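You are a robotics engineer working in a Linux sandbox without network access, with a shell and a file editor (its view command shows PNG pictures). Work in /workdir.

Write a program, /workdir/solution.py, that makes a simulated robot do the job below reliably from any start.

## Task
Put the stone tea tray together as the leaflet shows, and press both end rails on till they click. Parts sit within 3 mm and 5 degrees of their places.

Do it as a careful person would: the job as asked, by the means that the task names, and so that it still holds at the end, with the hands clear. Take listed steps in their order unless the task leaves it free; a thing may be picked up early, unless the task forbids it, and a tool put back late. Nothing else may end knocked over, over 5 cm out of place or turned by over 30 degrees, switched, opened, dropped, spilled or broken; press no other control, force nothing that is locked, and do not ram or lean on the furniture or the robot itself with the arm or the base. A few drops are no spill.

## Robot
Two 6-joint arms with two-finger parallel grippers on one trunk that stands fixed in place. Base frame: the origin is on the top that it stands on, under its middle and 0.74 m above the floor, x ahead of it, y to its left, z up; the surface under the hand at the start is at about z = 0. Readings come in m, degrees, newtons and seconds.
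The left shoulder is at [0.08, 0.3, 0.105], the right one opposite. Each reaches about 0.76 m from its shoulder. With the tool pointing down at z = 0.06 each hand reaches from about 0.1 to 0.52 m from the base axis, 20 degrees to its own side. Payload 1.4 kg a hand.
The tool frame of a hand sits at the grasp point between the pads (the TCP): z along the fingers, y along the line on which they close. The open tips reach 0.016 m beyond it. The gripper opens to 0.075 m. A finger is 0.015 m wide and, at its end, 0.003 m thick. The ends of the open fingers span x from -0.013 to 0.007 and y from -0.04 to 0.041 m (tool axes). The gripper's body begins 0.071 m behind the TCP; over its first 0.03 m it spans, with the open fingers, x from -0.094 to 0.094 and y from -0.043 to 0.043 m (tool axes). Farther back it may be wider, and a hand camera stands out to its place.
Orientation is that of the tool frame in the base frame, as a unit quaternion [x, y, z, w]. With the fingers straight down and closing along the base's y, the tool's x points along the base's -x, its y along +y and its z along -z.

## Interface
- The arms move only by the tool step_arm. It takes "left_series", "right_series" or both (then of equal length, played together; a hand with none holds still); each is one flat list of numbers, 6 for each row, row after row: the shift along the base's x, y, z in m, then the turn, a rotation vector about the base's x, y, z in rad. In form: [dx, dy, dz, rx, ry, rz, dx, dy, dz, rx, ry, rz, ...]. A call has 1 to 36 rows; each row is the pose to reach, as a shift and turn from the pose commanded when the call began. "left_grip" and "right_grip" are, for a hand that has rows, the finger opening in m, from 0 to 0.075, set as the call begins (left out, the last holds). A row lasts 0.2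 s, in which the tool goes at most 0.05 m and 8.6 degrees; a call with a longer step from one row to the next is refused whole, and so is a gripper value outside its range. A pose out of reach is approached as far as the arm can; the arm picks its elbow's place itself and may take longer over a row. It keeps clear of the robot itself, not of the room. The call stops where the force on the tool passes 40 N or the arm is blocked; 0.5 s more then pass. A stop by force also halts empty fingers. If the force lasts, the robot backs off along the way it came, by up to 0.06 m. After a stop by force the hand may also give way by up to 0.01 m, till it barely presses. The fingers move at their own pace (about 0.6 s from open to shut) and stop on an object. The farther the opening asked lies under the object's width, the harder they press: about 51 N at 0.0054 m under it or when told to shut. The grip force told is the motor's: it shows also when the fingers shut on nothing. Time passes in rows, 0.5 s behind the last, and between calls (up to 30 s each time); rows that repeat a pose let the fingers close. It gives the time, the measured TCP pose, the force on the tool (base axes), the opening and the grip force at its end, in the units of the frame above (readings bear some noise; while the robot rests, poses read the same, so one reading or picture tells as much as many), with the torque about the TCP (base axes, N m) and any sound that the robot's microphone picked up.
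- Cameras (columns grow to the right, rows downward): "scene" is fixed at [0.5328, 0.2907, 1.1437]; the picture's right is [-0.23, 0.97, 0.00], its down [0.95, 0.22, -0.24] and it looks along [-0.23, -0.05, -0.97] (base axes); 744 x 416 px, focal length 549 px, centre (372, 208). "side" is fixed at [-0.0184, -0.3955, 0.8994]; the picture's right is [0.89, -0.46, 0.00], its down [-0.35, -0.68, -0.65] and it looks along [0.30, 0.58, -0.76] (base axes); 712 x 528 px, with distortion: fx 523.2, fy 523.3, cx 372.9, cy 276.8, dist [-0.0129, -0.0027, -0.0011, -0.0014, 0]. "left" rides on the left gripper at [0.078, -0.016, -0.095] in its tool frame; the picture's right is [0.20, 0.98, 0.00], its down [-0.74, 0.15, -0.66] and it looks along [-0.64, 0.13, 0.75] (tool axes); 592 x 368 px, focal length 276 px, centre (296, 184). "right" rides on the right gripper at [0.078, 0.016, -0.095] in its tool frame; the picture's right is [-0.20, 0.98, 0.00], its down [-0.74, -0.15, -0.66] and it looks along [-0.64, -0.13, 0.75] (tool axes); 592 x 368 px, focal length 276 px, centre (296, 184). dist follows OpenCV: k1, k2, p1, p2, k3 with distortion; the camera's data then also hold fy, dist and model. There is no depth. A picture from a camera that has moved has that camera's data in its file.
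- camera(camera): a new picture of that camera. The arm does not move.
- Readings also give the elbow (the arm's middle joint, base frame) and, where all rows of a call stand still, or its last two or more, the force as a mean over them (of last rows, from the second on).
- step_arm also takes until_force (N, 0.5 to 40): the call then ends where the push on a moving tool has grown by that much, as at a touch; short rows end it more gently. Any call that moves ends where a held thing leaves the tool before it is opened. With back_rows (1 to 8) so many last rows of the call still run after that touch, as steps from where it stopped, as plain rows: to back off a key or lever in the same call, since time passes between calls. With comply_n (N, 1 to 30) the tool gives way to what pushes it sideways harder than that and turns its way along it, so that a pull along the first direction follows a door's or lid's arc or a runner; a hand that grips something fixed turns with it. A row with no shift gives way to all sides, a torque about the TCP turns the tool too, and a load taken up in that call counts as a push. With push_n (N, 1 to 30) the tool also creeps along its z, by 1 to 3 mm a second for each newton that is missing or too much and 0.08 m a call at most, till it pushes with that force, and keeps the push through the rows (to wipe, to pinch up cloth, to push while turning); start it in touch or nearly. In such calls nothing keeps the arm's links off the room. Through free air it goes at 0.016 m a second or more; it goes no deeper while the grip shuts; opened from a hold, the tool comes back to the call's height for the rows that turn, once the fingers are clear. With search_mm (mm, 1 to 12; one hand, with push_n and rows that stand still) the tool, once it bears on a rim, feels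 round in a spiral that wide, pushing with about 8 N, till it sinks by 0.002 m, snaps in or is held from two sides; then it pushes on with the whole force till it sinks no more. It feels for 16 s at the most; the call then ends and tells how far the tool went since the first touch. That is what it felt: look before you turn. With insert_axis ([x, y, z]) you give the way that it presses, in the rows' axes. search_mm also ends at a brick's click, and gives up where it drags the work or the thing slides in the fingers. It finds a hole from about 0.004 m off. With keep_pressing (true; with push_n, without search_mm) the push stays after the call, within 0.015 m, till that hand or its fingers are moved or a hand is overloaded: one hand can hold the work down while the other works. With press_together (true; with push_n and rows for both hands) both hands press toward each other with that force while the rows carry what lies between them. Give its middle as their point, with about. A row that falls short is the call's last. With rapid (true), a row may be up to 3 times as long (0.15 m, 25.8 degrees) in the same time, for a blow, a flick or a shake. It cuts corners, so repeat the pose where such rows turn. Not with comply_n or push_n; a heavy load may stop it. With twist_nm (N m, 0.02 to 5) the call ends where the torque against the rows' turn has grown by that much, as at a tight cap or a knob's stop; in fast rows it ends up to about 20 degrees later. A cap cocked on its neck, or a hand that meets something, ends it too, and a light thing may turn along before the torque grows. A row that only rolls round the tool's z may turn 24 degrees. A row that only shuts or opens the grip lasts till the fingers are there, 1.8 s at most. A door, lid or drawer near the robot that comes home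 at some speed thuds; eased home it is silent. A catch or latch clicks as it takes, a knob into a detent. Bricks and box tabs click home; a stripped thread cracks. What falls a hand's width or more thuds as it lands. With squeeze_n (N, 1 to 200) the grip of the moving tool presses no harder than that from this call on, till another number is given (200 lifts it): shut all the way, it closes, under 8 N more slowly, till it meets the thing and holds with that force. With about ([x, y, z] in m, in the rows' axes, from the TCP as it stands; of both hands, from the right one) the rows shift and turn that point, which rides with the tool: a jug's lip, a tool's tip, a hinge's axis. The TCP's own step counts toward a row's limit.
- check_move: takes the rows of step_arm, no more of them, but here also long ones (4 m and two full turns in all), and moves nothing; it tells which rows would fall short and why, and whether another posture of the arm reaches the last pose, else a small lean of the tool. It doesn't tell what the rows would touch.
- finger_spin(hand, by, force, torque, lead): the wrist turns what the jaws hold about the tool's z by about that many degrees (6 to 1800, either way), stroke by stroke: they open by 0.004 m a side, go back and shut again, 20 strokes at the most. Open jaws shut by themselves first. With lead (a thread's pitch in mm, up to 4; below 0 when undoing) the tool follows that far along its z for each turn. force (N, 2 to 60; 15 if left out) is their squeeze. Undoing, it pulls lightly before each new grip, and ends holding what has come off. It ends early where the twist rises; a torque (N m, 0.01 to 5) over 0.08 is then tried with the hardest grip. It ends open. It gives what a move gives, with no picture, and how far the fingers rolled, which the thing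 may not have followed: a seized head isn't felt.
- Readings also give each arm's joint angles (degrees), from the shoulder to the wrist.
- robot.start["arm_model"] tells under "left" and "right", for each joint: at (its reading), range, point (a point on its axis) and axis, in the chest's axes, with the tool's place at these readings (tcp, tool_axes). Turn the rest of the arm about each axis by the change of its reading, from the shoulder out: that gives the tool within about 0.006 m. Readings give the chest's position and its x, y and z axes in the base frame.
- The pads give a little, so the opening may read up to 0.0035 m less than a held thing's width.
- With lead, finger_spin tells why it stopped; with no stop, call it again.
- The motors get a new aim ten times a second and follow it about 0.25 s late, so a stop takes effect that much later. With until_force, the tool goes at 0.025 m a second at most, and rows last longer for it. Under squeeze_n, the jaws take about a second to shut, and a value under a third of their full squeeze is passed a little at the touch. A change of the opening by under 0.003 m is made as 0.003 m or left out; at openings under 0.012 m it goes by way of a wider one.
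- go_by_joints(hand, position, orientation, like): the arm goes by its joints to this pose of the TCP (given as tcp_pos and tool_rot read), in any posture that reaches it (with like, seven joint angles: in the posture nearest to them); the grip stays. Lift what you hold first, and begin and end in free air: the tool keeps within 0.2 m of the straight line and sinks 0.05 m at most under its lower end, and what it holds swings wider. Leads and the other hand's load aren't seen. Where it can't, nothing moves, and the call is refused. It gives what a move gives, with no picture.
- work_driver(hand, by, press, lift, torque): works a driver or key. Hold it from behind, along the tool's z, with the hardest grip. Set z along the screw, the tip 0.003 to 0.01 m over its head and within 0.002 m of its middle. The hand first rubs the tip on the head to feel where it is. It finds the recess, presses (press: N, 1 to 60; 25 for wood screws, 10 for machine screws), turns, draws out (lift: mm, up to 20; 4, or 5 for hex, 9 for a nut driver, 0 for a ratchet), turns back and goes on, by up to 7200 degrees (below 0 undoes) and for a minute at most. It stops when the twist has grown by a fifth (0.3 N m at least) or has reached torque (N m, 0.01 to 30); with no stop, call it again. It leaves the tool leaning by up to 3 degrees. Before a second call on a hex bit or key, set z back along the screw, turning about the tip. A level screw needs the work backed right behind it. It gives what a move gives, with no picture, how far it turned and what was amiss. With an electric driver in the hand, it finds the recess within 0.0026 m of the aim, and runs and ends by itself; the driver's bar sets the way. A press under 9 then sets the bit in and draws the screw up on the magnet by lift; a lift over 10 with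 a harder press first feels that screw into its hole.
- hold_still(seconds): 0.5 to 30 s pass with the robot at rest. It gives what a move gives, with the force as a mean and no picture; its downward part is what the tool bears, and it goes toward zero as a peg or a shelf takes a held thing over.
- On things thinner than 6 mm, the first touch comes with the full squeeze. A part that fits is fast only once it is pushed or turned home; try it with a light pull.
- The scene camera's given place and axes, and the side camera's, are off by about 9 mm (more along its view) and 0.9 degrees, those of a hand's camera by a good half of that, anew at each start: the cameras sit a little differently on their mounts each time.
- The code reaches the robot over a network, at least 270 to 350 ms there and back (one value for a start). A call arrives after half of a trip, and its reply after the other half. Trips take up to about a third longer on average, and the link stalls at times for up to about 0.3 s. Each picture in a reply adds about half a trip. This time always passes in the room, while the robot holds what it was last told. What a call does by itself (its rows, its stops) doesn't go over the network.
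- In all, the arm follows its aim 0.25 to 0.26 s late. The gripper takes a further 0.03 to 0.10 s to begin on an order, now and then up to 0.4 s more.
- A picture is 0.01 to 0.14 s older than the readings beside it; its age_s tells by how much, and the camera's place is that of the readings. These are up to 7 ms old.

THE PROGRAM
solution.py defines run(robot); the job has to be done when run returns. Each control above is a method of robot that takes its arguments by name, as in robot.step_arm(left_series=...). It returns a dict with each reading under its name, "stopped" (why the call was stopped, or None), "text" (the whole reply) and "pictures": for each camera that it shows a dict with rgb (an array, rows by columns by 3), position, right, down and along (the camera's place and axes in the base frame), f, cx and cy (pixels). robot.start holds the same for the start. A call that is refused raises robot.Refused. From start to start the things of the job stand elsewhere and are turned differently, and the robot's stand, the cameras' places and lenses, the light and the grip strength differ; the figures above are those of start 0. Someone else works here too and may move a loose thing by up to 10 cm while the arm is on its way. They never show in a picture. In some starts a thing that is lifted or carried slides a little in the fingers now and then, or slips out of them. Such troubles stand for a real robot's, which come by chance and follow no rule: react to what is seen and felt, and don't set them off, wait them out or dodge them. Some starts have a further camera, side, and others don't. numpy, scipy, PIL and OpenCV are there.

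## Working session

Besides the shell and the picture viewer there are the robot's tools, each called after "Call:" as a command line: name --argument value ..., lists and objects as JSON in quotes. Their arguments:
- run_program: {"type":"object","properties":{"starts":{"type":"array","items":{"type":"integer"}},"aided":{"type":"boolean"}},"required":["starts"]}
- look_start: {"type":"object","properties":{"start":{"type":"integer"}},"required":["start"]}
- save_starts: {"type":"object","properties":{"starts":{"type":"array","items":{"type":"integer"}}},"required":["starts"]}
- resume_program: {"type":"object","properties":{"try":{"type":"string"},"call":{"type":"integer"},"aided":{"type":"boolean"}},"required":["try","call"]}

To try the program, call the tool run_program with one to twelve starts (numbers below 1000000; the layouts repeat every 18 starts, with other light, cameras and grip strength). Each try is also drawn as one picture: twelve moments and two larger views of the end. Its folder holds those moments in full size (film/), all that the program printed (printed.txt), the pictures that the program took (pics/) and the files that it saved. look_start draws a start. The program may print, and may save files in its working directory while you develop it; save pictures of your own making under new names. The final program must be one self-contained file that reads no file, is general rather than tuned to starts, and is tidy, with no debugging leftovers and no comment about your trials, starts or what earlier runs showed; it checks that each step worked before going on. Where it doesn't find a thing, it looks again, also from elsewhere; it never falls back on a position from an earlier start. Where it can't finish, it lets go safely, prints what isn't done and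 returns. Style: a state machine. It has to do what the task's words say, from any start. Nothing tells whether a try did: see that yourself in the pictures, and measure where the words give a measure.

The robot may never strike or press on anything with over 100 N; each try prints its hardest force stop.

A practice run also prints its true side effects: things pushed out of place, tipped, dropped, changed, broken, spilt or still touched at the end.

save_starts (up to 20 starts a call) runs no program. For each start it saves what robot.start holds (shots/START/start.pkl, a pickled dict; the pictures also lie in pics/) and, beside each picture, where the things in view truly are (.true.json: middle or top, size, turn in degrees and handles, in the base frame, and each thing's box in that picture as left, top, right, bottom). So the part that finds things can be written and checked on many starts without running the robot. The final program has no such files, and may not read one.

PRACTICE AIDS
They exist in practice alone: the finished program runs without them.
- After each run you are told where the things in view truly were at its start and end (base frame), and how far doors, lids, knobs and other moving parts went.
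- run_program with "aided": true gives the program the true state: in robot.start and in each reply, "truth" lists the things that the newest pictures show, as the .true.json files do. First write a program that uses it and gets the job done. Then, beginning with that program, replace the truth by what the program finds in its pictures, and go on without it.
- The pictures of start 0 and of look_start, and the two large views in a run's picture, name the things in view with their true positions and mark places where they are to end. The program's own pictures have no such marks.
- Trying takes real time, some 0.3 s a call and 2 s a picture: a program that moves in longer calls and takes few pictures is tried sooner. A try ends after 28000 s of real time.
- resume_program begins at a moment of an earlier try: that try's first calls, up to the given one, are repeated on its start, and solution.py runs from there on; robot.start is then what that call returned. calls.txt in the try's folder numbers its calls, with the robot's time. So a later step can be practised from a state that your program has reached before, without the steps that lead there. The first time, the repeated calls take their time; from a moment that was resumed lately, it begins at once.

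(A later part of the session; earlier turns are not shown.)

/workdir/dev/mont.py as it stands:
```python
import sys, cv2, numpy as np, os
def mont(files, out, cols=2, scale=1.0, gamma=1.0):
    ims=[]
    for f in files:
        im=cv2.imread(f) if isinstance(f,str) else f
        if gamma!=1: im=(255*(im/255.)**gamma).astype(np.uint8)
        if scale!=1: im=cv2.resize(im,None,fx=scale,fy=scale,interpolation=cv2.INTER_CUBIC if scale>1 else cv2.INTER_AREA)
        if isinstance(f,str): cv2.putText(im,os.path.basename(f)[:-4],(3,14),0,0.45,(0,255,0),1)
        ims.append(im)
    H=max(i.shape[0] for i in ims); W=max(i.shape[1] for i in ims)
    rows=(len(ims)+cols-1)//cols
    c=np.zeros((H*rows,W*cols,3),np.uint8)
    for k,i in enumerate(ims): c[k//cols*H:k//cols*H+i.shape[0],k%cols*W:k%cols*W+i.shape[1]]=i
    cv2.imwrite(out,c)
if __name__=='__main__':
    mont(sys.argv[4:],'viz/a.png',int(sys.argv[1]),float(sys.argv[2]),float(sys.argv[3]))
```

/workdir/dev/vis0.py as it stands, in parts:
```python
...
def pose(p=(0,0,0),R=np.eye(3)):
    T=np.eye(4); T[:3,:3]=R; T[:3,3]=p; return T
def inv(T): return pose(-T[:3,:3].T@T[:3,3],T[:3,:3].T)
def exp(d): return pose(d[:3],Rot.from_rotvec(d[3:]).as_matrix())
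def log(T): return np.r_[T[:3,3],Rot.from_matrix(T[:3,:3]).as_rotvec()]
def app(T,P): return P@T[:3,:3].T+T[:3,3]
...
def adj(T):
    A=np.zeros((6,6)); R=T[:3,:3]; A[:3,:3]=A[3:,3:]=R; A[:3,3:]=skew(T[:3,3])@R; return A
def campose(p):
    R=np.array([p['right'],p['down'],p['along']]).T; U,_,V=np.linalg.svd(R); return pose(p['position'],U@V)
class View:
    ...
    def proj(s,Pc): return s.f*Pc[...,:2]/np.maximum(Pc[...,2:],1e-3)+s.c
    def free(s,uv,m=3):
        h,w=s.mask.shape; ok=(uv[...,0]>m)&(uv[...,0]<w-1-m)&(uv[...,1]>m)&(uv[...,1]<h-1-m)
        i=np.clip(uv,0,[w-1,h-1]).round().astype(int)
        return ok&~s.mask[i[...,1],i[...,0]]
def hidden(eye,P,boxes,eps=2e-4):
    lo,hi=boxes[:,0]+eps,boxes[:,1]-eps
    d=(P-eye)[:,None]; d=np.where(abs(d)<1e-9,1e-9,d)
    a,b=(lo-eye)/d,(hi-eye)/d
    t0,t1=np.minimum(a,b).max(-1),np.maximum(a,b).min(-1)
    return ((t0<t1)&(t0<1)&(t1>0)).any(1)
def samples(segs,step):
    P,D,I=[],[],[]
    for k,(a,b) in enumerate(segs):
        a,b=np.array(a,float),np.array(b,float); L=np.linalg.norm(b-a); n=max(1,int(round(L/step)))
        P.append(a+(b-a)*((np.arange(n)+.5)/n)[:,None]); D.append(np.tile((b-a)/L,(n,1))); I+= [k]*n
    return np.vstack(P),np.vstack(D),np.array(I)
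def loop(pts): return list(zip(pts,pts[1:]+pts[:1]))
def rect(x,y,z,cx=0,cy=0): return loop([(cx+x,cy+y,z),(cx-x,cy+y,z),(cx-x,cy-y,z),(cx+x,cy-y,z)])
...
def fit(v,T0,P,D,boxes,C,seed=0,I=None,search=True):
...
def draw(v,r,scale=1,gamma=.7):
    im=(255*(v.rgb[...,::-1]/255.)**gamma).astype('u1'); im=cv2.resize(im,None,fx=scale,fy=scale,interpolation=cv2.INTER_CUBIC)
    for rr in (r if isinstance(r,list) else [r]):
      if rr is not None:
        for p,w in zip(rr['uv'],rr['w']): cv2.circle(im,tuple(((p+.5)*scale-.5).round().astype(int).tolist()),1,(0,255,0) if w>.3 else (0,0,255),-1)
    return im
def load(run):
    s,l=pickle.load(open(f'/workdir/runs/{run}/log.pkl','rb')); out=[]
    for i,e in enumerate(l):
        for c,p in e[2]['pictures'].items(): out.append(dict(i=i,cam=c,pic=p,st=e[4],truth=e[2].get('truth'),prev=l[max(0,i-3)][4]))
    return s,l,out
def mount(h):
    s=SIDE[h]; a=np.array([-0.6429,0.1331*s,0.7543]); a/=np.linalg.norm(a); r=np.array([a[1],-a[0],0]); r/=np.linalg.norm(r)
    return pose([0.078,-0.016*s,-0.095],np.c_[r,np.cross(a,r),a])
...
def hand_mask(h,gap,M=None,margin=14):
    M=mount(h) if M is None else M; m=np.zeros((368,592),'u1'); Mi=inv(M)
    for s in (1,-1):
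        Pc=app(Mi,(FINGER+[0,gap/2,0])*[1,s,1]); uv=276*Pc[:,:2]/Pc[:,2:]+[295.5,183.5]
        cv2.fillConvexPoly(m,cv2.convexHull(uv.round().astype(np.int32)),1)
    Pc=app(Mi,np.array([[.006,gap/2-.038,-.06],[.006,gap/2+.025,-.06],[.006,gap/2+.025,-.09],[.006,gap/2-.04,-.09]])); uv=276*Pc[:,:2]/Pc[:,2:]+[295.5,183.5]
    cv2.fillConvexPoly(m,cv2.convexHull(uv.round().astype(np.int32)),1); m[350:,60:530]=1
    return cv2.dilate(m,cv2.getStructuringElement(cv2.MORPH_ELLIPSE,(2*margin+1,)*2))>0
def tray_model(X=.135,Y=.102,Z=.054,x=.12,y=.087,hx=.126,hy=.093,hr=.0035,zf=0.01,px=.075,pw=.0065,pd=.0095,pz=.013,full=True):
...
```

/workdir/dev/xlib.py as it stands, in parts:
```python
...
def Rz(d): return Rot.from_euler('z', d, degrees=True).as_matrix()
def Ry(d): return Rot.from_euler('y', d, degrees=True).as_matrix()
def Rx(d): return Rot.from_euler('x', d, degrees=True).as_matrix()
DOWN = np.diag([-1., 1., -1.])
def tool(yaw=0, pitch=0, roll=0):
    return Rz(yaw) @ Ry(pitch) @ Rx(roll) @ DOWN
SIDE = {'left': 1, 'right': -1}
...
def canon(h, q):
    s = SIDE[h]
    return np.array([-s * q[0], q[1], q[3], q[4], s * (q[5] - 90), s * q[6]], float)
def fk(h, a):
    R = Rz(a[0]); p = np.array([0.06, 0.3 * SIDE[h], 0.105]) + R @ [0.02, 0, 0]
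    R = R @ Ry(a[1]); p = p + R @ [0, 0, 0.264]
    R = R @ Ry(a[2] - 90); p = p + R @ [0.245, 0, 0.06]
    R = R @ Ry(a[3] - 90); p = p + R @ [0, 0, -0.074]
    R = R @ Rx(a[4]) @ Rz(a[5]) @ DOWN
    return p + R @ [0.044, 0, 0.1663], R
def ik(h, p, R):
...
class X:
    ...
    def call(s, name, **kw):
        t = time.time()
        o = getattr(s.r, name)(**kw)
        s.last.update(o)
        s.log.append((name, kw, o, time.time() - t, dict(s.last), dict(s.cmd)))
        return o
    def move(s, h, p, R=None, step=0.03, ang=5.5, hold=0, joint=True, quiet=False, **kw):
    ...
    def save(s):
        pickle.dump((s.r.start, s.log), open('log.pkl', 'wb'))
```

View /workdir/viz/a.png

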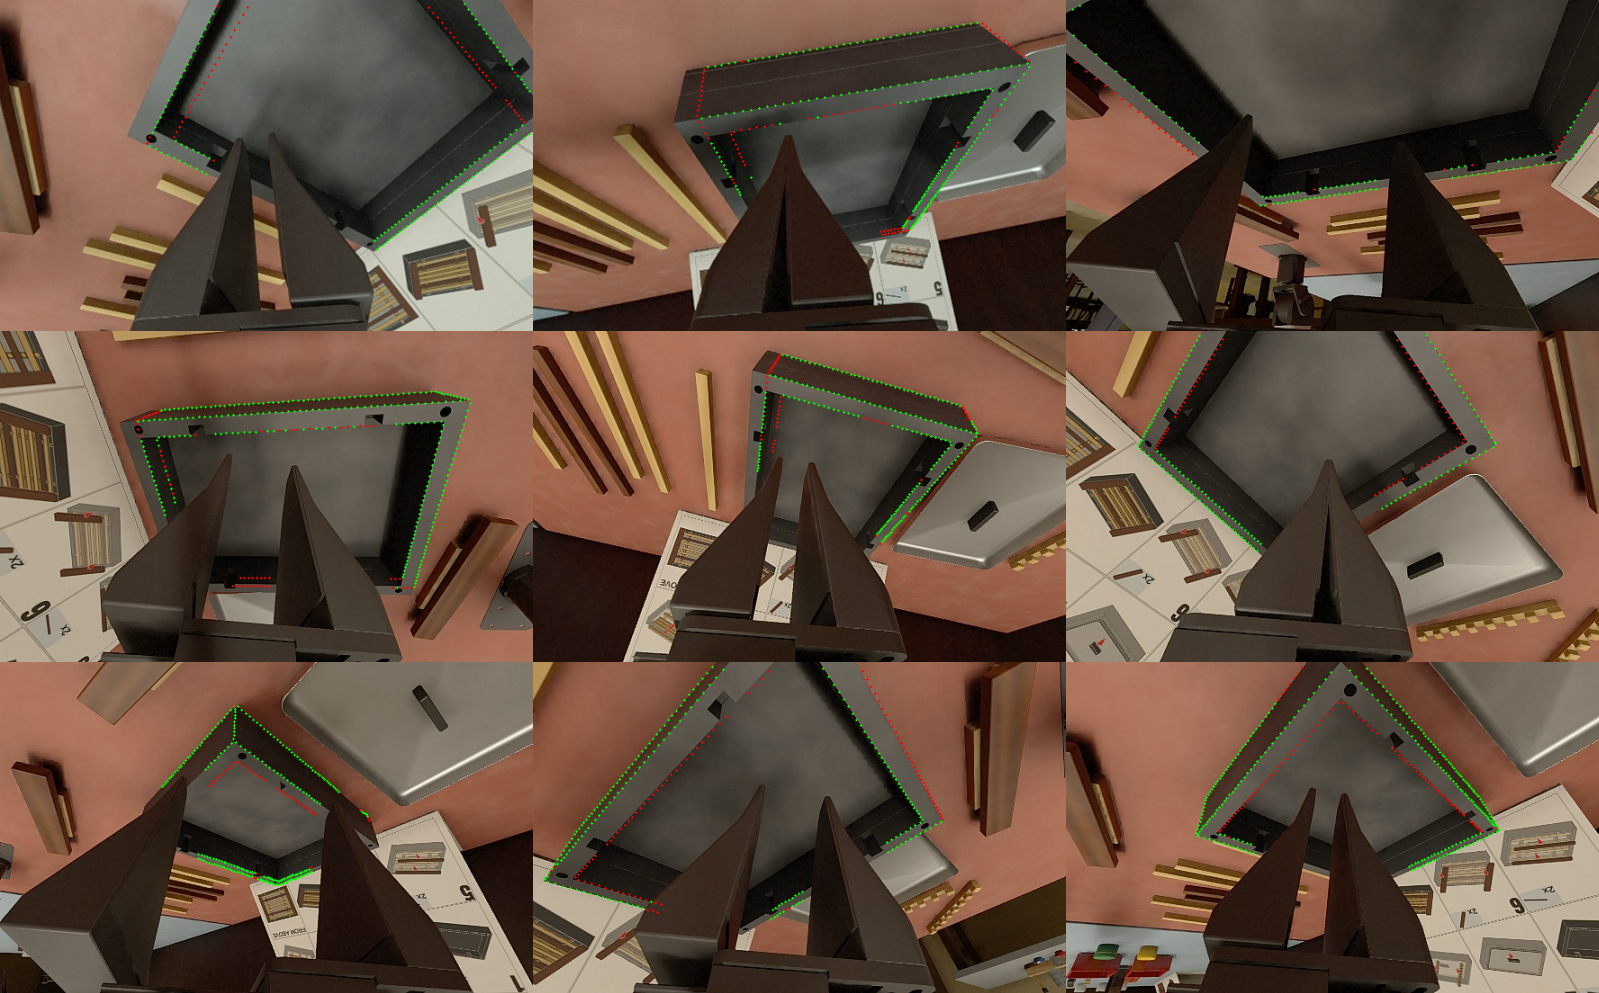

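```bash
cd /workdir/dev && cat > fit2.py <<'EOF'
from vis0 import *
from scipy.optimize import least_squares
import sys
def frames(h,a):
    R = Rz(a[0]); p = np.array([0.06, 0.3 * SIDE[h], 0.105]); F=[(p,np.array([0,0,1.]))]; p=p+ R @ [0.02, 0, 0]; y=R[:,1]; F.append((p,y))
    R = R @ Ry(a[1]); p = p + R @ [0, 0, 0.264]; F.append((p,y))
    R = R @ Ry(a[2] - 90); p = p + R @ [0.245, 0, 0.06]; F.append((p,y))
    R = R @ Ry(a[3] - 90); p = p + R @ [0, 0, -0.074]; F.append((p,R[:,0]))
    R = R @ Rx(a[4]); F.append((p,R[:,2])); R=R @ Rz(a[5]) @ DOWN
    return F,pose(p + R @ [0.044, 0, 0.1663], R)
def torque(h,a):
    F,T=frames(h,a)
    ms=[(1.5,(F[1][0]+F[2][0])/2,1),(1.0,(F[2][0]+F[3][0])/2,2),(.45,(F[3][0]+F[4][0])/2,3),(.4,F[4][0],4),(.7,app(T,np.array([-.035,0,-.09])),5)]
    return np.array([sum(np.cross(c-F[j][0],[0,0,-9.81*m])@F[j][1] for m,c,k in ms if k>=j) for j in range(6)])
def joints(h,pic):
    T=campose(pic)@inv(mount(h)); return ik(h,T[:3,3],T[:3,:3])
def cam(h,d,x):
    return frames(h,d['a']+x[:6]+x[12:18]*d['tau']+x[18:24]*d['sg'])[1]@mount(h)@exp(x[6:12])
def prep(run):
    s,l,PP=load(run); out=[]
    for p in PP:
        h=p['cam']
        if h=='scene': continue
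        a=joints(h,p['pic']); cm=ik(h,*l[p['i']][5][h])
        p.update(a=a,tau=torque(h,a),sg=np.sign(a-canon(h,p['prev'][h+'_joint angles'])),lag=cm-a,v=View(p['pic'],hand_mask(h,p['st'][h+'_finger_gap'])))
        out.append(p)
    t=[t for t in PP[-1]['truth'] if 'stone' in t['name']][0]
    return pose([*t['centre'][:2],0],Rz(t['yaw'])),out
def solve(h,W,ds,sig):
    def res(x):
        return np.concatenate([d['L']@log(inv(d['r']['T'])@inv(cam(h,d,x))@W) for d in ds])
    x=np.zeros(24)
    for it in range(4):
        r=res(x).reshape(-1,6); w=1/np.sqrt(1+(r**2).sum(1)/(12 if it else 1e3))
        x=least_squares(lambda x:np.r_[(res(x).reshape(-1,6)*w[:,None]).ravel(),x/sig],x,x_scale=sig,max_nfev=6).x
    return x,res(x).reshape(-1,6)
SIG=np.r_[[2]*6,[.006]*3,[.01]*3,[.5]*6,[.3]*6]
if __name__=='__main__':
    run=sys.argv[1]; W,PP=prep(run); P,D,I,B=tray_model(); X={}
    for h in ('left','right'):
        ds=[p for p in PP if p['cam']==h]; x=np.zeros(24)
        for sp,sr in ((.008,.05),(.003,.012),(.0015,.006)):
            for d in ds:
                T0=inv(cam(h,d,x))@W; A=adj(inv(T0)); C=A@np.diag([sp]*3+[sr]*3)**2@A.T
                r=d['r']=fit(d['v'],T0,P,D,B,C)
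                d['L']=np.linalg.cholesky(np.linalg.inv(np.linalg.inv(r['H']/10+1e-3*np.eye(6))+A@np.diag([.0005]*3+[.002]*3)**2@A.T)).T
            x,r=solve(h,W,ds,SIG); print(h,np.median((r**2).sum(1)),np.mean([d['r']['q'] for d in ds]))
        print(x[:6],x[6:9]*1000,np.degrees(x[9:12]),x[12:18],x[18:24],sep='\n'); X[h]=x
    pickle.dump((W,PP,X),open(f'/workdir/viz/fit_{run}.pkl','wb'))
EOF
time python3 fit2.py 005_start14; cat > rect.py <<'EOF'
from vis0 import *
W,PP,X=pickle.load(open('/workdir/viz/fit_005_start14.pkl','rb'))
P,D,I,B=tray_model()
def rectify(grid,sh):
    acc=np.zeros(sh+(3,)); ws=np.zeros(sh)+1e-9
    for d in PP:
      for sx,sy in ((1,1),(-1,1),(1,-1),(-1,-1)):
        G=grid*[sx,sy,1]
        T=d['r']['T']; v=d['v']; Pc=app(T,G); uv=v.proj(Pc)
        w=v.free(uv)*(Pc[:,2]>.03)/np.linalg.norm(Pc,axis=1)**4*~hidden(inv(T)[:3,3],G,B)*(d['r']['q']>.6)
        im=cv2.remap(v.rgb,uv.reshape(sh+(2,)).astype('f4'),None,cv2.INTER_CUBIC); w=w.reshape(sh); acc+=im*w[...,None]; ws+=w
    return (255*(acc/ws[...,None]/255)[...,::-1]**.7).astype('u1')
def ticks(im,x0,y0):
    for u in range(0,im.shape[1],50): cv2.line(im,(u,0),(u,8),(0,255,0)); cv2.putText(im,str(x0+u//10),(u,20),0,.4,(0,255,0))
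    for u in range(0,im.shape[0],50): cv2.line(im,(0,u),(8,u),(0,255,0)); cv2.putText(im,str(y0+u//10),(10,u+4),0,.4,(0,255,0))
    return im
xs,ys=np.meshgrid(np.arange(550,1400)/1e4,np.arange(750,1100)/1e4)
a=ticks(rectify(np.stack([xs,ys,xs*0+.054],-1).reshape(-1,3),xs.shape).copy(),55,75)
xs,zs=np.meshgrid(np.arange(550,1400)/1e4,np.arange(0,600)/1e4)
b=ticks(rectify(np.stack([xs,xs*0+.0865,zs],-1).reshape(-1,3),xs.shape).copy(),55,0)
cv2.imwrite('/workdir/viz/a.png',np.vstack([a,b]))
EOF
python3 rect.py
```

```text
left 14.29966849712443 0.596433260060947
left 11.730850193663683 0.5737873228930227
left 9.367987395651681 0.5618770923679454
[ 1.1853  2.5312 -2.3847  3.083  -0.3537 -3.0506]
[ 3.7091 -0.6058 10.0868]
[-0.0688  0.1142  0.3235]
[ 0.     -0.1375  0.0663  0.4841 -0.5289 -0.0261]
[-0.2068 -0.0328 -0.0375  0.0161 -0.0066 -0.0206]
right 9.866138937935652 0.5900651980973272
right 7.80877573723162 0.5878517718270959
right 5.113742677685509 0.5651590820461805
[-0.9204  0.8708 -0.1382  1.4021 -0.2807 -1.2368]
[5.0593 3.1198 6.7167]
[ 0.4135 -0.1686 -0.1302]
[ 0.      0.0453  0.0384  0.125  -0.3952 -0.0586]
[-0.1048 -0.0346  0.0704 -0.0642  0.0313  0.0267]
real	0m21.314s
user	0m30.679s
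sys	0m0.748s
```

View /workdir/viz/a.png

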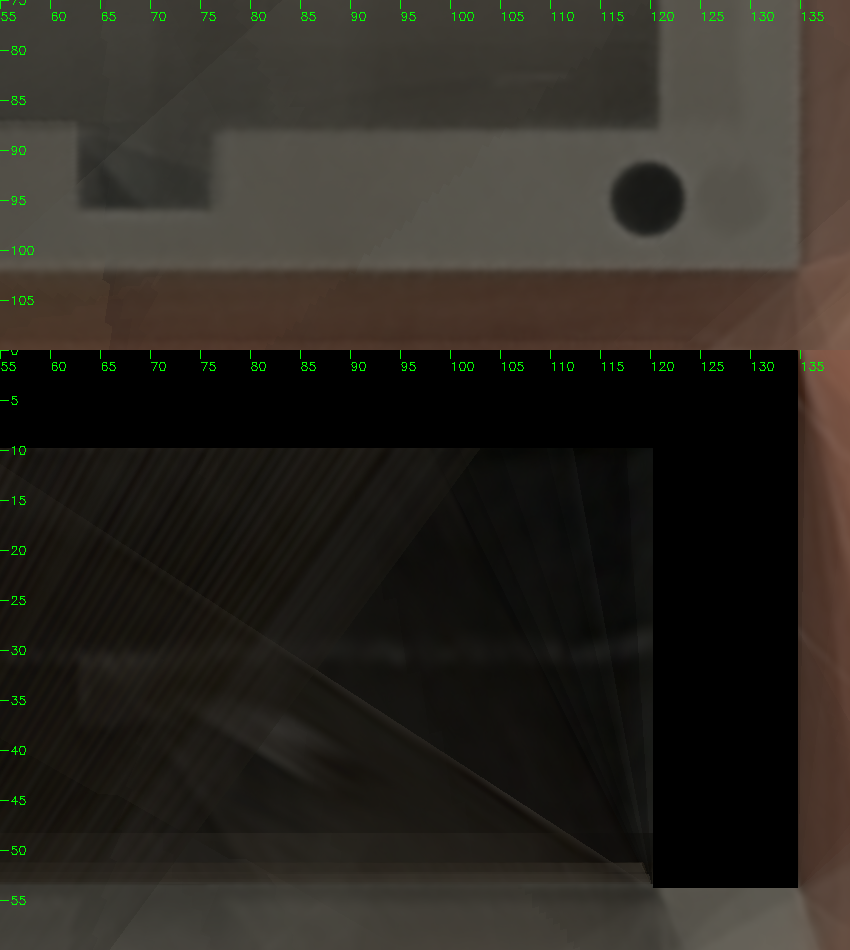

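```bash
cd /workdir/dev && cat >> vis0.py <<'EOF'
TP=dict(X=.135,Y=.102,Z=.054,x=.121,y=.088,hx=.12,hy=.095,hr=.0037,zf=0.01,px=.0695,pw=.0066,py=.096,pz=.030,Z0=0.)
def tray_segs(X,Y,Z,x,y,hx,hy,hr,zf,px,pw,py,pz,Z0):
    S=rect(X,Y,Z)+rect(X,Y,Z0)+[((a*X,b*Y,0),(a*X,b*Y,Z)) for a in (1,-1) for b in (1,-1)]+rect(x,y,zf)
    B=[[[-X,-Y,0],[X,Y,zf]]]+[[[-X,-Y,0],[-x,Y,Z]],[[x,-Y,0],[X,Y,Z]]]
    for b in (1,-1):
        S+=[((b*x,-y,Z),(b*x,y,Z))]
        for x0,x1 in ((-x,-px-pw),(-px+pw,px-pw),(px+pw,x)):
            S+=[((x0,b*y,Z),(x1,b*y,Z))]; B+=[np.sort([[x0,b*y,0],[x1,b*Y,Z]],0)]
        B+=[np.sort([[-X,b*y,0],[X,b*Y,pz]],0),np.sort([[-X,b*py,0],[X,b*Y,Z]],0)]
        for a in (1,-1):
            S+=loop([(a*px-pw,b*y,Z),(a*px-pw,b*py,Z),(a*px+pw,b*py,Z),(a*px+pw,b*y,Z)])[:3]
            for t in np.arange(8)*np.pi/4:
                c=np.array([a*hx+hr*np.cos(t),b*hy+hr*np.sin(t),Z]); u=np.array([-np.sin(t),np.cos(t),0])*.001; S+=[(c-u,c+u)]
    return S,np.array(B)
def tray_model(**k):
    S,B=tray_segs(**{**TP,**k}); return (*samples(S,.004),B)
EOF
cat > fit3.py <<'EOF'
from fit2 import *
run=sys.argv[1]
W,PP,X=pickle.load(open(f'/workdir/viz/fit_{run}.pkl','rb'))
names=list(TP); par=dict(TP)
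S0,_=tray_segs(**TP); P0,D,I=samples(S0,.004)
fr=np.array([np.linalg.norm(p-np.array(S0[i][0]))/np.linalg.norm(np.array(S0[i][1])-S0[i][0]) for p,i in zip(P0,I)])
def pts(par):
    S,B=tray_segs(**par); S=np.array(S,float); return S[I,0]+(S[I,1]-S[I,0])*fr[:,None],B
for it in range(5):
    P,B=pts(par); dP=[(pts({**par,n:par[n]+1e-4})[0]-P)/1e-4 for n in names]
    Hs=np.zeros((len(names),)*2); gs=np.zeros(len(names))
    for d in PP:
        h=d['cam']; T0=inv(cam(h,d,X[h]))@W; A=adj(inv(T0)); C=A@np.diag([.002]*3+[.008]*3)**2@A.T
        r=d['r']=fit(d['v'],T0,P,D,B,C)
        d['L']=np.linalg.cholesky(np.linalg.inv(np.linalg.inv(r['H']/10+1e-3*np.eye(6))+A@np.diag([.0003]*3+[.001]*3)**2@A.T)).T
        K=np.array([(r['J'][:,:3]*q[r['k']]).sum(1) for q in dP]).T; J=r['J']; w=r['w0']/(1+(r['e']/2)**2)**2
        Q=K-J@np.linalg.solve((J.T*w)@J+np.linalg.inv(C),(J.T*w)@K)
        Hs+=(Q.T*w)@Q; gs+=(Q.T*w)@r['e']
    pr=np.diag([1e12 if n in('X',) else 1e4 for n in names]); dl=np.linalg.solve(Hs+pr,gs)
    for n,v in zip(names,dl): par[n]+=v
    print({n:round(par[n]*1000,2) for n in names},np.mean([d['r']['q'] for d in PP]))
    if it in(1,3,4):
      for h in X:
        ds=[p for p in PP if p['cam']==h]; X[h],r=solve(h,W,ds,SIG); x=X[h]
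        if it==4:
            print(h,np.median((r**2).sum(1)),x[:6],x[6:9]*1000,np.degrees(x[9:12]),x[12:18],x[18:24],sep='\n')
            E=np.array([log(inv(cam(h,d,x)@inv(mount(h)))@W@inv(d['r']['T'])@inv(mount(h))) for d in ds])
            print('tool resid rms',np.sqrt((E**2).mean(0))*np.r_[[1000]*3,[57.3]*3])
pickle.dump((W,PP,X),open(f'/workdir/viz/fit_{run}.pkl','wb'))
mont([draw(d['v'],d['r']) for d in PP[20:26]],'/workdir/viz/a.png',3,.9)
EOF
python3 fit3.py 005_start14; python3 fit2.py 005_start10 >/dev/null; python3 fit3.py 005_start10
```

```text
{'X': np.float64(135.0), 'Y': np.float64(101.95), 'Z': np.float64(58.11), 'x': np.float64(121.0), 'y': np.float64(87.97), 'hx': np.float64(120.06), 'hy': np.float64(94.99), 'hr': np.float64(3.45), 'zf': np.float64(12.38), 'px': np.float64(69.99), 'pw': np.float64(6.47), 'py': np.float64(95.94), 'pz': np.float64(30.0), 'Z0': np.float64(6.15)} 0.6255951727499579
{'X': np.float64(135.0), 'Y': np.float64(101.95), 'Z': np.float64(57.07), 'x': np.float64(121.0), 'y': np.float64(87.97), 'hx': np.float64(120.08), 'hy': np.float64(95.0), 'hr': np.float64(3.43), 'zf': np.float64(11.24), 'px': np.float64(70.03), 'pw': np.float64(6.46), 'py': np.float64(95.94), 'pz': np.float64(30.0), 'Z0': np.float64(5.37)} 0.8005120586695403
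{'X': np.float64(135.0), 'Y': np.float64(101.95), 'Z': np.float64(58.24), 'x': np.float64(121.0), 'y': np.float64(87.97), 'hx': np.float64(120.09), 'hy': np.float64(95.0), 'hr': np.float64(3.42), 'zf': np.float64(12.41), 'px': np.float64(70.04), 'pw': np.float64(6.45), 'py': np.float64(95.94), 'pz': np.float64(30.0), 'Z0': np.float64(6.56)} 0.8065436834193158
{'X': np.float64(135.0), 'Y': np.float64(101.94), 'Z': np.float64(58.66), 'x': np.float64(121.0), 'y': np.float64(87.97), 'hx': np.float64(120.09), 'hy': np.float64(95.0), 'hr': np.float64(3.42), 'zf': np.float64(12.83), 'px': np.float64(70.04), 'pw': np.float64(6.45), 'py': np.float64(95.94), 'pz': np.float64(30.0), 'Z0': np.float64(6.98)} 0.8060969195597667
{'X': np.float64(135.0), 'Y': np.float64(101.94), 'Z': np.float64(58.88), 'x': np.float64(121.0), 'y': np.float64(87.97), 'hx': np.float64(120.09), 'hy': np.float64(95.0), 'hr': np.float64(3.42), 'zf': np.float64(13.05), 'px': np.float64(70.04), 'pw': np.float64(6.45), 'py': np.float64(95.94), 'pz': np.float64(30.0), 'Z0': np.float64(7.2)} 0.8059202442530858
left
36.43567935261073
[ 1.0952  2.6581 -3.8241  4.1427 -0.2227 -2.9512]
[ 3.4341 -0.7864  9.3461]
[-0.2811  0.1033  0.3115]
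[ 0.     -0.1444  0.1485  0.0846 -0.7609  0.0171]
[-0.2252 -0.0777 -0.0451 -0.0017 -0.0118 -0.0821]
tool resid rms [1.6145 1.5652 1.6075 0.3615 0.3512 0.0992]
right
5.198197236355311
[-0.8566  0.9936 -2.0722  2.7936 -0.3033 -1.2509]
[4.7528 0.6592 8.4644]
[ 0.2777 -0.168  -0.1216]
[-0.      0.0305  0.1121  0.1907 -0.6615 -0.0197]
[-0.1653 -0.0028  0.1157 -0.0881  0.0037 -0.051 ]
tool resid rms [0.7566 0.4436 0.7124 0.0896 0.1618 0.0904]
{'X': np.float64(135.0), 'Y': np.float64(101.88), 'Z': np.float64(57.33), 'x': np.float64(120.98), 'y': np.float64(87.84), 'hx': np.float64(120.0), 'hy': np.float64(94.97), 'hr': np.float64(3.35), 'zf': np.float64(11.82), 'px': np.float64(69.92), 'pw': np.float64(6.41), 'py': np.float64(95.78), 'pz': np.float64(30.0), 'Z0': np.float64(5.23)} 0.6087904530640558
{'X': np.float64(135.0), 'Y': np.float64(101.97), 'Z': np.float64(56.88), 'x': np.float64(120.99), 'y': np.float64(87.92), 'hx': np.float64(120.03), 'hy': np.float64(95.07), 'hr': np.float64(3.29), 'zf': np.float64(11.19), 'px': np.float64(69.98), 'pw': np.float64(6.37), 'py': np.float64(95.86), 'pz': np.float64(30.0), 'Z0': np.float64(5.19)} 0.763959004194114
{'X': np.float64(135.0), 'Y': np.float64(101.98), 'Z': np.float64(59.09), 'x': np.float64(120.99), 'y': np.float64(87.93), 'hx': np.float64(120.04), 'hy': np.float64(95.1), 'hr': np.float64(3.28), 'zf': np.float64(13.4), 'px': np.float64(69.99), 'pw': np.float64(6.36), 'py': np.float64(95.88), 'pz': np.float64(30.0), 'Z0': np.float64(7.44)} 0.7818559664676961
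{'X': np.float64(135.0), 'Y': np.float64(101.98), 'Z': np.float64(59.64), 'x': np.float64(120.99), 'y': np.float64(87.93), 'hx': np.float64(120.05), 'hy': np.float64(95.1), 'hr': np.float64(3.28), 'zf': np.float64(13.95), 'px': np.float64(69.99), 'pw': np.float64(6.36), 'py': np.float64(95.88), 'pz': np.float64(30.0), 'Z0': np.float64(7.99)} 0.780590556903882
{'X': np.float64(135.0), 'Y': np.float64(101.98), 'Z': np.float64(60.94), 'x': np.float64(120.99), 'y': np.float64(87.93), 'hx': np.float64(120.05), 'hy': np.float64(95.1), 'hr': np.float64(3.28), 'zf': np.float64(15.24), 'px': np.float64(69.99), 'pw': np.float64(6.36), 'py': np.float64(95.88), 'pz': np.float64(30.0), 'Z0': np.float64(9.29)} 0.7805726209456803
left
7.64837322917945
[ 0.3525 -1.7946  0.5032 -0.9422 -1.8866 -2.0185]
[ -0.3059  -1.1569 -12.0458]
[-0.3972 -0.0731  0.1807]
[ 0.      0.0895  0.0822 -0.1743  0.4948  0.1172]
[-0.1292 -0.0384 -0.0893 -0.0191  0.0058  0.0294]
tool resid rms [0.8923 0.7839 0.952  0.2342 0.2143 0.1328]
right
8.76391099094786
[ 1.5893  0.4631 -3.273   0.5669 -3.4876  3.2919]
[-2.2473  2.2581 -4.3492]
[ 0.3004 -0.3657 -0.6205]
[-0.      0.0615  0.3759  0.2267 -0.4367  0.0292]
[-0.161  -0.2081 -0.1937 -0.1121  0.0243 -0.0768]
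tool resid rms [1.1806 1.3363 1.1918 0.2559 0.2144 0.1826]
```

```bash
cd /workdir/dev && sed -i 's/^TP=.*/TP=dict(X=.135,Y=.102,Z=.054,x=.121,y=.088,hx=.12,hy=.095,hr=.0034,zf=0.0083,px=.07,pw=.00645,py=.096,pz=.030,Z0=.0023)/' vis0.py && cat > fit4.py <<'EOF'
from fit2 import *
P,D,I,B=tray_model()
# params: 0-5 offsets, 6-11 mount, 12-17 flex, 18-23 backlash, 24-29 base, 30-35 gain, 36-47 sin/cos, 48-53 lag
def cam2(h,d,x):
    a=d['a']; r=np.radians(a)
    b=pose([.06,.3*SIDE[h],0])
    return b@exp(x[24:30])@inv(b)@frames(h,a+x[:6]+x[12:18]*d['tau']+x[18:24]*d['sg']+x[30:36]*r+x[36:42]*np.sin(r)+x[42:48]*np.cos(r)+x[48:54]*d['lag'])[1]@mount(h)@exp(x[6:12])
def solve2(h,W,ds,sig):
    k=np.flatnonzero(sig>0)
    def full(y): x=np.zeros(len(sig)); x[k]=y; return x
    def res(y):
        x=full(y); return np.concatenate([d['L']@log(inv(d['r']['T'])@inv(cam2(h,d,x))@W) for d in ds])
    y=np.zeros(len(k))
    for it in range(5):
        r=res(y); J=np.array([(res(y+np.eye(len(k))[i]*sig[k]*1e-3)-r)/1e-3 for i in range(len(k))]).T
        w=np.repeat(1/(1+(r.reshape(-1,6)**2).sum(1)/(12 if it>1 else 1e4)),6)
        Hh=(J.T*w)@J+np.eye(len(k)); y=y-sig[k]*np.linalg.solve(Hh,(J.T*w)@r+y/sig[k])
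    return full(y),res(y).reshape(-1,6),full(np.sqrt(np.diag(np.linalg.inv(Hh)))*sig[k])
def S(flex=.5,bl=.3,base=(.003,.003,0,0,0,0),gain=0,sc=0,lag=0): return np.r_[[2]*6,[.006]*3,[.01]*3,[flex]*6,[bl]*6,base,[gain]*6,[sc]*12,[lag]*6]
if __name__=='__main__':
 for run in sys.argv[1:]:
  W,PP,X=pickle.load(open(f'/workdir/viz/fit_{run}.pkl','rb'))
  for h in X:
    ds=[p for p in PP if p['cam']==h]
    x=np.r_[X[h],np.zeros(30)]
    for rep in range(2):
      for d in ds:
        T0=inv(cam2(h,d,x))@W; A=adj(inv(T0)); C=A@np.diag([.003]*3+[.008]*3)**2@A.T
        r=d['r']=fit(d['v'],T0,P,D,B,C); Tt=mount(h)@T0; A=adj(inv(Tt))
        d['L']=np.linalg.cholesky(np.linalg.inv(np.linalg.inv(r['H']/4+1e-3*np.eye(6))+A@np.diag([.0003]*3+[.001]*3)**2@A.T)).T
      x,r,sd=solve2(h,W,ds,S())
    for name,sig in dict(off=S(0,0),flex=S(bl=0),bl=S(),base=S(base=[.003]*3+[.01]*3),gain=S(gain=1),sc=S(sc=1),lag=S(lag=.3)).items():
        x,r,sd=solve2(h,W,ds,sig)
        E=np.array([log(inv(cam2(h,d,x)@inv(mount(h)))@W@inv(d['r']['T'])@inv(mount(h))) for d in ds])
        print(run,h,name,np.median((r**2).sum(1)).round(1),(np.median(abs(E),0)*1.48*np.r_[[1000]*3,[57.3]*3]).round(2))
        if name=='bl': print('  off',x[:6].round(2),'mount',(x[6:9]*1000).round(1),np.degrees(x[9:12]).round(2),'\n  flex',x[12:18].round(2),sd[12:18].round(2),'\n  bl',x[18:24].round(2),sd[18:24].round(2))
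  pickle.dump((W,PP,X),open(f'/workdir/viz/fit_{run}.pkl','wb'))
EOF
python3 fit4.py 005_start14 005_start10
```

```text
005_start14 left off 22.0 [0.9  0.8  0.59 0.14 0.2  0.21]
005_start14 left flex 17.1 [0.76 0.55 0.42 0.17 0.21 0.22]
005_start14 left bl 7.1 [0.4  0.55 0.5  0.19 0.21 0.07]
  off [-0.46 -0.36  1.03  2.32 -0.25 -1.53] mount [2.4 0.9 7.1] [-0.16  0.15  0.22] 
  flex [ 0.    0.04 -0.08  0.75  0.62 -0.02] [0.5  0.01 0.09 0.1  0.2  0.49] 
  bl [-0.16 -0.05 -0.    0.   -0.01 -0.01] [0.01 0.02 0.01 0.01 0.02 0.02]
005_start14 left base 2.0 [0.34 0.25 0.24 0.06 0.07 0.03]
005_start14 left gain 6.9 [0.38 0.43 0.48 0.19 0.2  0.08]
005_start14 left sc 7.1 [0.41 0.48 0.54 0.2  0.22 0.08]
005_start14 left lag 6.0 [0.36 0.51 0.46 0.2  0.15 0.07]
005_start14 right off 25.0 [1.04 0.73 1.07 0.12 0.19 0.18]
005_start14 right flex 12.4 [0.78 0.42 1.04 0.1  0.17 0.13]
005_start14 right bl 3.7 [0.5  0.3  0.58 0.04 0.09 0.08]
  off [-0.55 -0.23 -0.12  1.77 -0.33 -1.52] mount [ 4.7 -0.6  8.7] [ 0.23 -0.19 -0.11] 
  flex [ 0.    0.09  0.09  0.31 -0.13 -0.05] [0.5  0.02 0.18 0.22 0.33 0.49] 
  bl [-0.14 -0.11 -0.   -0.05 -0.02 -0.02] [0.02 0.04 0.04 0.03 0.03 0.03]
005_start14 right base 1.8 [0.38 0.31 0.4  0.03 0.06 0.04]
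005_start14 right gain 3.1 [0.49 0.3  0.5  0.06 0.06 0.09]
005_start14 right sc 2.7 [0.46 0.34 0.5  0.07 0.05 0.07]
005_start14 right lag 3.0 [0.49 0.32 0.35 0.07 0.07 0.06]
005_start10 left off 21.3 [1.01 0.62 0.97 0.16 0.24 0.19]
005_start10 left flex 17.8 [0.97 0.57 0.6  0.21 0.21 0.16]
005_start10 left bl 9.4 [0.65 0.42 0.5  0.14 0.2  0.12]
  off [ 0.42 -0.49 -0.66 -1.39 -1.84 -2.09] mount [-0.3 -3.5 -9. ] [-0.4  -0.1   0.16] 
  flex [0.   0.04 0.18 0.19 0.18 0.11] [0.5  0.01 0.12 0.13 0.2  0.49] 
  bl [-0.15 -0.05 -0.07 -0.01  0.01  0.  ] [0.01 0.02 0.01 0.02 0.02 0.02]
005_start10 left base 1.1 [0.25 0.27 0.39 0.08 0.05 0.04]
005_start10 left gain 9.2 [0.65 0.42 0.54 0.13 0.2  0.11]
005_start10 left sc 9.7 [0.65 0.5  0.59 0.13 0.2  0.13]
005_start10 left lag 7.9 [0.61 0.39 0.49 0.14 0.24 0.11]
005_start10 right off 23.7 [1.03 0.81 1.31 0.12 0.27 0.17]
005_start10 right flex 16.8 [0.82 0.96 0.86 0.13 0.23 0.17]
005_start10 right bl 6.6 [0.46 0.69 1.07 0.08 0.15 0.09]
  off [ 0.53 -0.69 -2.44  0.36 -3.37  4.14] mount [-3.3 -1.9 -3.5] [ 0.1  -0.2  -0.55] 
  flex [ 0.    0.11  0.47 -0.16  0.21  0.03] [0.5  0.02 0.15 0.25 0.33 0.49] 
  bl [-0.12 -0.17 -0.15 -0.1  -0.01 -0.  ] [0.02 0.03 0.04 0.04 0.03 0.04]
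005_start10 right base 1.6 [0.32 0.31 0.62 0.07 0.1  0.08]
005_start10 right gain 5.6 [0.19 0.79 0.87 0.06 0.15 0.09]
005_start10 right sc 4.8 [0.2  0.8  0.91 0.06 0.14 0.1 ]
005_start10 right lag 4.5 [0.43 0.75 0.61 0.07 0.16 0.08]
```

```bash
cd /workdir/dev && cat > fit5.py <<'EOF'
from fit4 import *
for run in sys.argv[1:]:
  W,PP,X=pickle.load(open(f'/workdir/viz/fit_{run}.pkl','rb'))
  for h in X:
    ds=[p for p in PP if p['cam']==h]
    for name,sig in dict(base=S(base=[.003]*3+[.01,.01,0]),b2=S(base=[.003]*3+[.01,.01,0],bl=0,lag=.5),b3=S(base=[.003]*3+[.01,.01,0],sc=.5),b4=S(base=[.003]*3+[.01,.01,0],flex=0)).items():
        x,r,sd=solve2(h,W,ds,sig)
        E=np.array([log(inv(cam2(h,d,x)@inv(mount(h)))@W@inv(d['r']['T'])@inv(mount(h))) for d in ds])
        print(run,h,name,np.median((r**2).sum(1)).round(1),(np.median(abs(E),0)*1.48*np.r_[[1000]*3,[57.3]*3]).round(2))
        if name=='base': print('  off',x[:6].round(2),sd[:6].round(2),'mount',(x[6:9]*1000).round(1),np.degrees(x[9:12]).round(2),(sd[6:9]*1000).round(1),np.degrees(sd[9:12]).round(2),'\n  flex',x[12:18].round(2),sd[12:18].round(2),'\n  bl',x[18:24].round(2),'base',(x[24:27]*1000).round(1),np.degrees(x[27:30]).round(2))
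        if name=='b2': print('  lag',x[48:].round(2))
  print(np.array([d['tau'] for d in ds]).mean(0),np.array([d['tau'] for d in ds]).std(0))
EOF
python3 fit5.py 005_start14 005_start10
```

```text
005_start14 left base 2.0 [0.34 0.25 0.24 0.06 0.07 0.03]
  off [-0.56  0.15  0.11  2.91 -0.62 -1.41] [0.05 0.12 0.5  0.17 0.03 0.54] mount [2.6 2.1 6.1] [-0.09  0.08  0.15] [1.1 0.4 0.4] [0.03 0.36 0.41] 
  flex [0.   0.03 0.   0.56 0.76 0.01] [0.5  0.01 0.08 0.1  0.23 0.48] 
  bl [-0.16 -0.04 -0.01 -0.02 -0.03 -0.03] base [15.4  4.9 -4.2] [ 0.19 -0.78  0.  ]
005_start14 left b2 3.0 [0.46 0.23 0.29 0.07 0.09 0.07]
  lag [-0.53 -0.09 -0.04 -0.02 -0.12 -0.19]
005_start14 left b3 1.5 [0.3  0.21 0.22 0.05 0.07 0.02]
005_start14 left b4 2.5 [0.22 0.3  0.27 0.09 0.11 0.04]
005_start14 right base 1.8 [0.38 0.31 0.4  0.03 0.06 0.04]
  off [-0.64  0.35  0.47  1.81  0.23 -1.59] [0.11 0.34 1.02 0.32 0.09 0.55] mount [4.8 0.2 8.1] [ 0.3  -0.1  -0.03] [1.1 0.7 0.7] [0.05 0.36 0.41] 
  flex [ 0.    0.03 -0.01  0.19  0.23  0.03] [0.5  0.02 0.17 0.2  0.35 0.49] 
  bl [-0.13 -0.04 -0.01 -0.02 -0.03 -0.02] base [ 6.3  0.3 -1.2] [-0.26 -0.64  0.  ]
005_start14 right b2 2.1 [0.34 0.4  0.42 0.07 0.05 0.07]
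  lag [-0.5  -0.08 -0.06 -0.13 -0.02  0.05]
005_start14 right b3 1.5 [0.23 0.32 0.4  0.03 0.05 0.04]
005_start14 right b4 2.1 [0.32 0.37 0.37 0.03 0.09 0.05]
[ 0.      8.4222  5.4257  0.3956 -0.0547  0.0016] [0.     1.7708 0.1652 0.1496 0.0954 0.0124]
005_start10 left base 1.1 [0.25 0.27 0.39 0.08 0.05 0.04]
  off [ 0.23  0.14  0.15 -1.46 -2.3  -1.81] [0.06 0.15 0.6  0.19 0.03 0.54] mount [-0.1 -2.5 -9.3] [-0.28 -0.13  0.1 ] [1.2 0.4 0.4] [0.03 0.36 0.41] 
  flex [0.   0.04 0.07 0.25 0.82 0.06] [0.5  0.01 0.1  0.12 0.23 0.48] 
  bl [-0.15 -0.02 -0.01 -0.01 -0.03 -0.04] base [-1.8  4.2 -1.5] [ 0.29 -1.09  0.  ]
005_start10 left b2 1.5 [0.34 0.21 0.38 0.08 0.06 0.06]
  lag [-0.5  -0.05 -0.03 -0.01 -0.05 -0.12]
005_start10 left b3 0.9 [0.27 0.25 0.36 0.07 0.06 0.03]
005_start10 left b4 1.9 [0.3  0.34 0.46 0.09 0.07 0.04]
005_start10 right base 1.6 [0.32 0.31 0.62 0.07 0.1  0.08]
  off [ 0.5   0.13 -1.16  0.33 -2.79  3.92] [0.1  0.41 0.84 0.29 0.09 0.55] mount [-3.2 -1.4 -3.1] [ 0.11 -0.04 -0.39] [1.2 0.8 0.7] [0.06 0.36 0.41] 
  flex [0.   0.05 0.22 0.02 0.46 0.08] [0.5  0.02 0.14 0.23 0.35 0.49] 
  bl [-0.11 -0.06 -0.02  0.01 -0.02 -0.03] base [-1.4  6.8 -1.4] [-0.3  -0.84  0.  ]
005_start10 right b2 2.1 [0.39 0.37 0.65 0.06 0.1  0.06]
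  lag [-0.58 -0.09 -0.1  -0.09 -0.16 -0.08]
005_start10 right b3 1.2 [0.14 0.44 0.51 0.07 0.11 0.09]
005_start10 right b4 3.2 [0.34 0.44 0.75 0.06 0.1  0.11]
[ 0.      9.0597  5.4668  0.4559 -0.0493  0.0005] [0.     1.723  0.191  0.1441 0.0983 0.0124]
```

```bash
cd /workdir && cat > dev/x1.py <<'EOF'
def run(robot):
    x = X(robot); h='left'
    def jrows(A, **kw):
        p0,R0=x.cmd[h]; rows=[]
        for a in A:
            p,R=fk(h,a); rows.append(np.r_[p-p0,Rot.from_matrix(R@R0.T).as_rotvec()])
        x.cmd[h]=(p,R)
        return x.call('step_arm',left_series=[float(v) for v in np.concatenate(rows)],**kw)
    try:
        x.move(h,[0.38,0.17,0.10],tool(-70,0),quiet=True)
        a=ik(h,*x.cmd[h]); sg=np.array([1,1,-1,1,1,1.])
        for d in [0]+list(np.arange(.25,2.1,.25))+list(np.arange(1.75,-2.1,-.25))+list(np.arange(-1.75,.1,.25)):
            jrows([a+d*sg])
        x.call('hold_still',seconds=3)
        rng=np.random.default_rng(0)
        for k in range(8):
            b=a+rng.uniform(-1,1,6)
            jrows([b]); amp=np.linspace(1.3,0,12)
            jrows([b+sg*amp[i//2*1]*(1 if (i//2)%2 else -1) for i in range(24)])
        x.move(h,[0.38,0.17,0.10],tool(-70,0),quiet=True,grip=0.0)
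        x.move(h,[0.25,0.40,0.10],tool(0,0),quiet=True)
        x.move(h,[0.20,0.52,0.05],tool(40,0),quiet=True)
        for z in list(np.arange(0.03,-0.012,-0.002)):
            o=x.move(h,[0.20,0.52,z],quiet=True,joint=False,hold=2)
            if o['stopped']: break
        o=x.move(h,[0.20,0.52,0.05],quiet=True,joint=False)
        o=x.move(h,[0.20,0.52,0.0],joint=False,until_force=3); print(o['text'])
        o=x.move(h,x.cmd[h][0],joint=False,hold=2)
        o=x.move(h,x.cmd[h][0],joint=False,hold=8,push_n=15); print(o['text'])
        o=x.move(h,x.cmd[h][0],joint=False,hold=2)
        o=x.move(h,[0.20,0.52,0.05],joint=False)
    finally:
        x.save()
EOF
cat dev/xlib.py dev/x1.py > solution.py
```

```text
(no output)
```

Call:
run_program --starts '[14]'

```text
start 14: the program ran to its end; ended at 148 s after 81 calls; force stops 0; side effects: none; picture: runs/006_start14/film.png
truly, at the start (base frame, m): stone tea tray middle [0.363, 0.148, 0.027], turned 177.0 degrees; drip pan middle [0.369, 0.374, 0.01], turned 2.0 degrees; notched bearer middle [0.369, 0.507, 0.01], turned 85.0 degrees; notched bearer middle [0.308, 0.614, 0.01], turned -45.0 degrees; pale slat middle [0.357, -0.11, 0.007], turned 1.0 degrees; dark slat middle [0.394, -0.195, 0.007], turned 5.0 degrees; pale slat middle [0.377, -0.021, 0.007], turned -3.0 degrees; pale slat middle [0.399, -0.384, 0.007], turned 173.0 degrees; pale slat middle [0.336, -0.148, 0.007], turned 0.0 degrees; dark slat middle [0.406, -0.24, 0.007], turned 0.0 degrees; pale slat middle [0.359, -0.285, 0.007], turned -3.0 degrees; end rail middle [0.163, 0.284, 0.015], turned -13.0 degrees; end rail middle [0.131, -0.033, 0.015], turned 15.0 degrees; rail block middle [0.163, 0.284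, 0.007], turned -103.0 degrees; tea tray leaflet middle [0.643, 0.105, 0.133], turned -94.0 degrees; rail block middle [0.131, -0.033, 0.007], turned -75.0 degrees
truly, at the end (base frame, m): stone tea tray middle [0.363, 0.148, 0.027], turned 177.0 degrees; drip pan middle [0.369, 0.374, 0.01], turned 2.0 degrees; notched bearer middle [0.369, 0.507, 0.01], turned 85.0 degrees; notched bearer middle [0.308, 0.614, 0.01], turned -45.0 degrees; pale slat middle [0.357, -0.11, 0.007], turned 1.0 degrees; dark slat middle [0.394, -0.195, 0.007], turned 5.0 degrees; pale slat middle [0.377, -0.021, 0.007], turned -3.0 degrees; pale slat middle [0.399, -0.384, 0.007], turned 173.0 degrees; pale slat middle [0.336, -0.148, 0.007], turned 0.0 degrees; dark slat middle [0.406, -0.24, 0.007], turned 0.0 degrees; pale slat middle [0.359, -0.285, 0.007], turned -3.0 degrees; end rail middle [0.163, 0.284, 0.015], turned -13.0 degrees; end rail middle [0.131, -0.033, 0.015], turned 15.0 degrees; rail block middle [0.163, 0.284, 0.007], turned -103.0 degrees; rail block middle [0.131, -0.033, 0.007], turned -75.0 degrees
 asked; the commanded pose now lies on the row's line, as far along as the tool got 
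time: 140.9
left_tcp_pos: [0.1993, 0.5208, 0.0183]
left_tool_rot: [-0.339, 0.941, 0.004, -0.002]
left_force: [-0.7, -0.9, -0.4]
left_ft_torque: [0.03, 0.02, 0.0]
left_finger_gap: 0.0
left_gripper_force: 32.8
left_joint angles: [-54.9, 11.6, 0.0, 116.7, 51.5, 90.5, -15.2]
left_elbow: [0.1019, 0.36, 0.364]
right_tcp_pos: [0.3981, -0.2952, 0.1206]
right_tool_rot: [-0.001, 1.0, 0.004, -0.012]
right_force: [-0.6, 0.0, 0.7]
right_ft_torque: [0.03, 0.0, -0.05]
right_finger_gap: 0.0749
right_gripper_force: 0.1
right_joint angles: [0.5, 26.2, 0.0, 73.5, 81.7, 89.5, 0.4]
right_elbow: [0.1962, -0.299, 0.3422]
left joints allow a turn about the tool's z of: [100.0, -140.0]
chest position: [-0.0001, -0.0003, 0.105]
chest axes: [[1.0, 0.0, 0.0], [0.0, 1.0, 0.0], [0.0, 0.0, 1.0]]
stopped in row 2 (left hand): the force on the tool changed by as much as was asked; the commanded pose now lies on the row's line, as far along as the tool got
78 left cmd [0.199 0.521 0.018] err mm [ 0.5 -0.4  0. ] dq [ 0.07 -0.06  0.05 -0.04 -0.32  0.07] F [0.4, -0.1, 0.6] q [ 55.  12. 117.  52.   1. -15.]  
79 left cmd [0.199 0.521 0.018] err mm [ 1.1  0.5 -1.5] dq [ 0.08 -0.08  0.37 -0.76 -0.33  0.06] F [-0.2, -0.1, 15.4] q [ 55.  12. 117.  52.   1. -15.]  
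time: 145.0
left_tcp_pos: [0.2004, 0.5213, 0.0168]
left_tool_rot: [-0.34, 0.94, 0.004, 0.003]
left_force: [-0.2, -0.1, 15.4]
left_mean force: [0.71, 0.43, 11.63]
left_ft_torque: [-0.01, -0.04, -0.03]
left_finger_gap: 0.0
left_gripper_force: 31.9
left_joint angles: [-55.0, 11.6, 0.0, 117.1, 50.7, 90.2, -15.2]
left_elbow: [0.1019, 0.36, 0.364]
right_tcp_pos: [0.3982, -0.2954, 0.1207]
right_tool_rot: [-0.001, 1.0, 0.004, -0.012]
right_force: [-0.1, -0.2, 0.2]
right_mean force: [-0.09, 0.12, -0.12]
right_ft_torque: [0.0, 0.01, -0.01]
right_finger_gap: 0.0749
right_gripper_force: 0.0
right_joint angles: [0.5, 26.2, 0.0, 73.5, 81.7, 89.5, 0.4]
right_elbow: [0.1962, -0.299, 0.3422]
left joints allow a turn about the tool's z of: [100.0, -140.0]
chest position: [-0.0001, -0.0003, 0.105]
chest axes: [[1.0, 0.0, 0.0001], [0.0, 1.0, 0.0003], [-0.0001, -0.0003, 1.0]]
80 left cmd [0.199 0.521 0.018] err mm [ 1.1  0.5 -1.5] dq [ 0.08 -0.08  0.37 -0.76 -0.33  0.06] F [0.8, 0.3, 14.6] q [ 55.  12. 117.  52.   1. -15.]  
81 left cmd [0.2  0.52 0.05] err mm [ -2.   -3.8 -25.2] dq [ 0.04  2.23  3.66 -4.62 -0.23  0.11] F [0.2, 0.0, -1.1] q [ 55.   9. 112.  59.   1. -15.]
```

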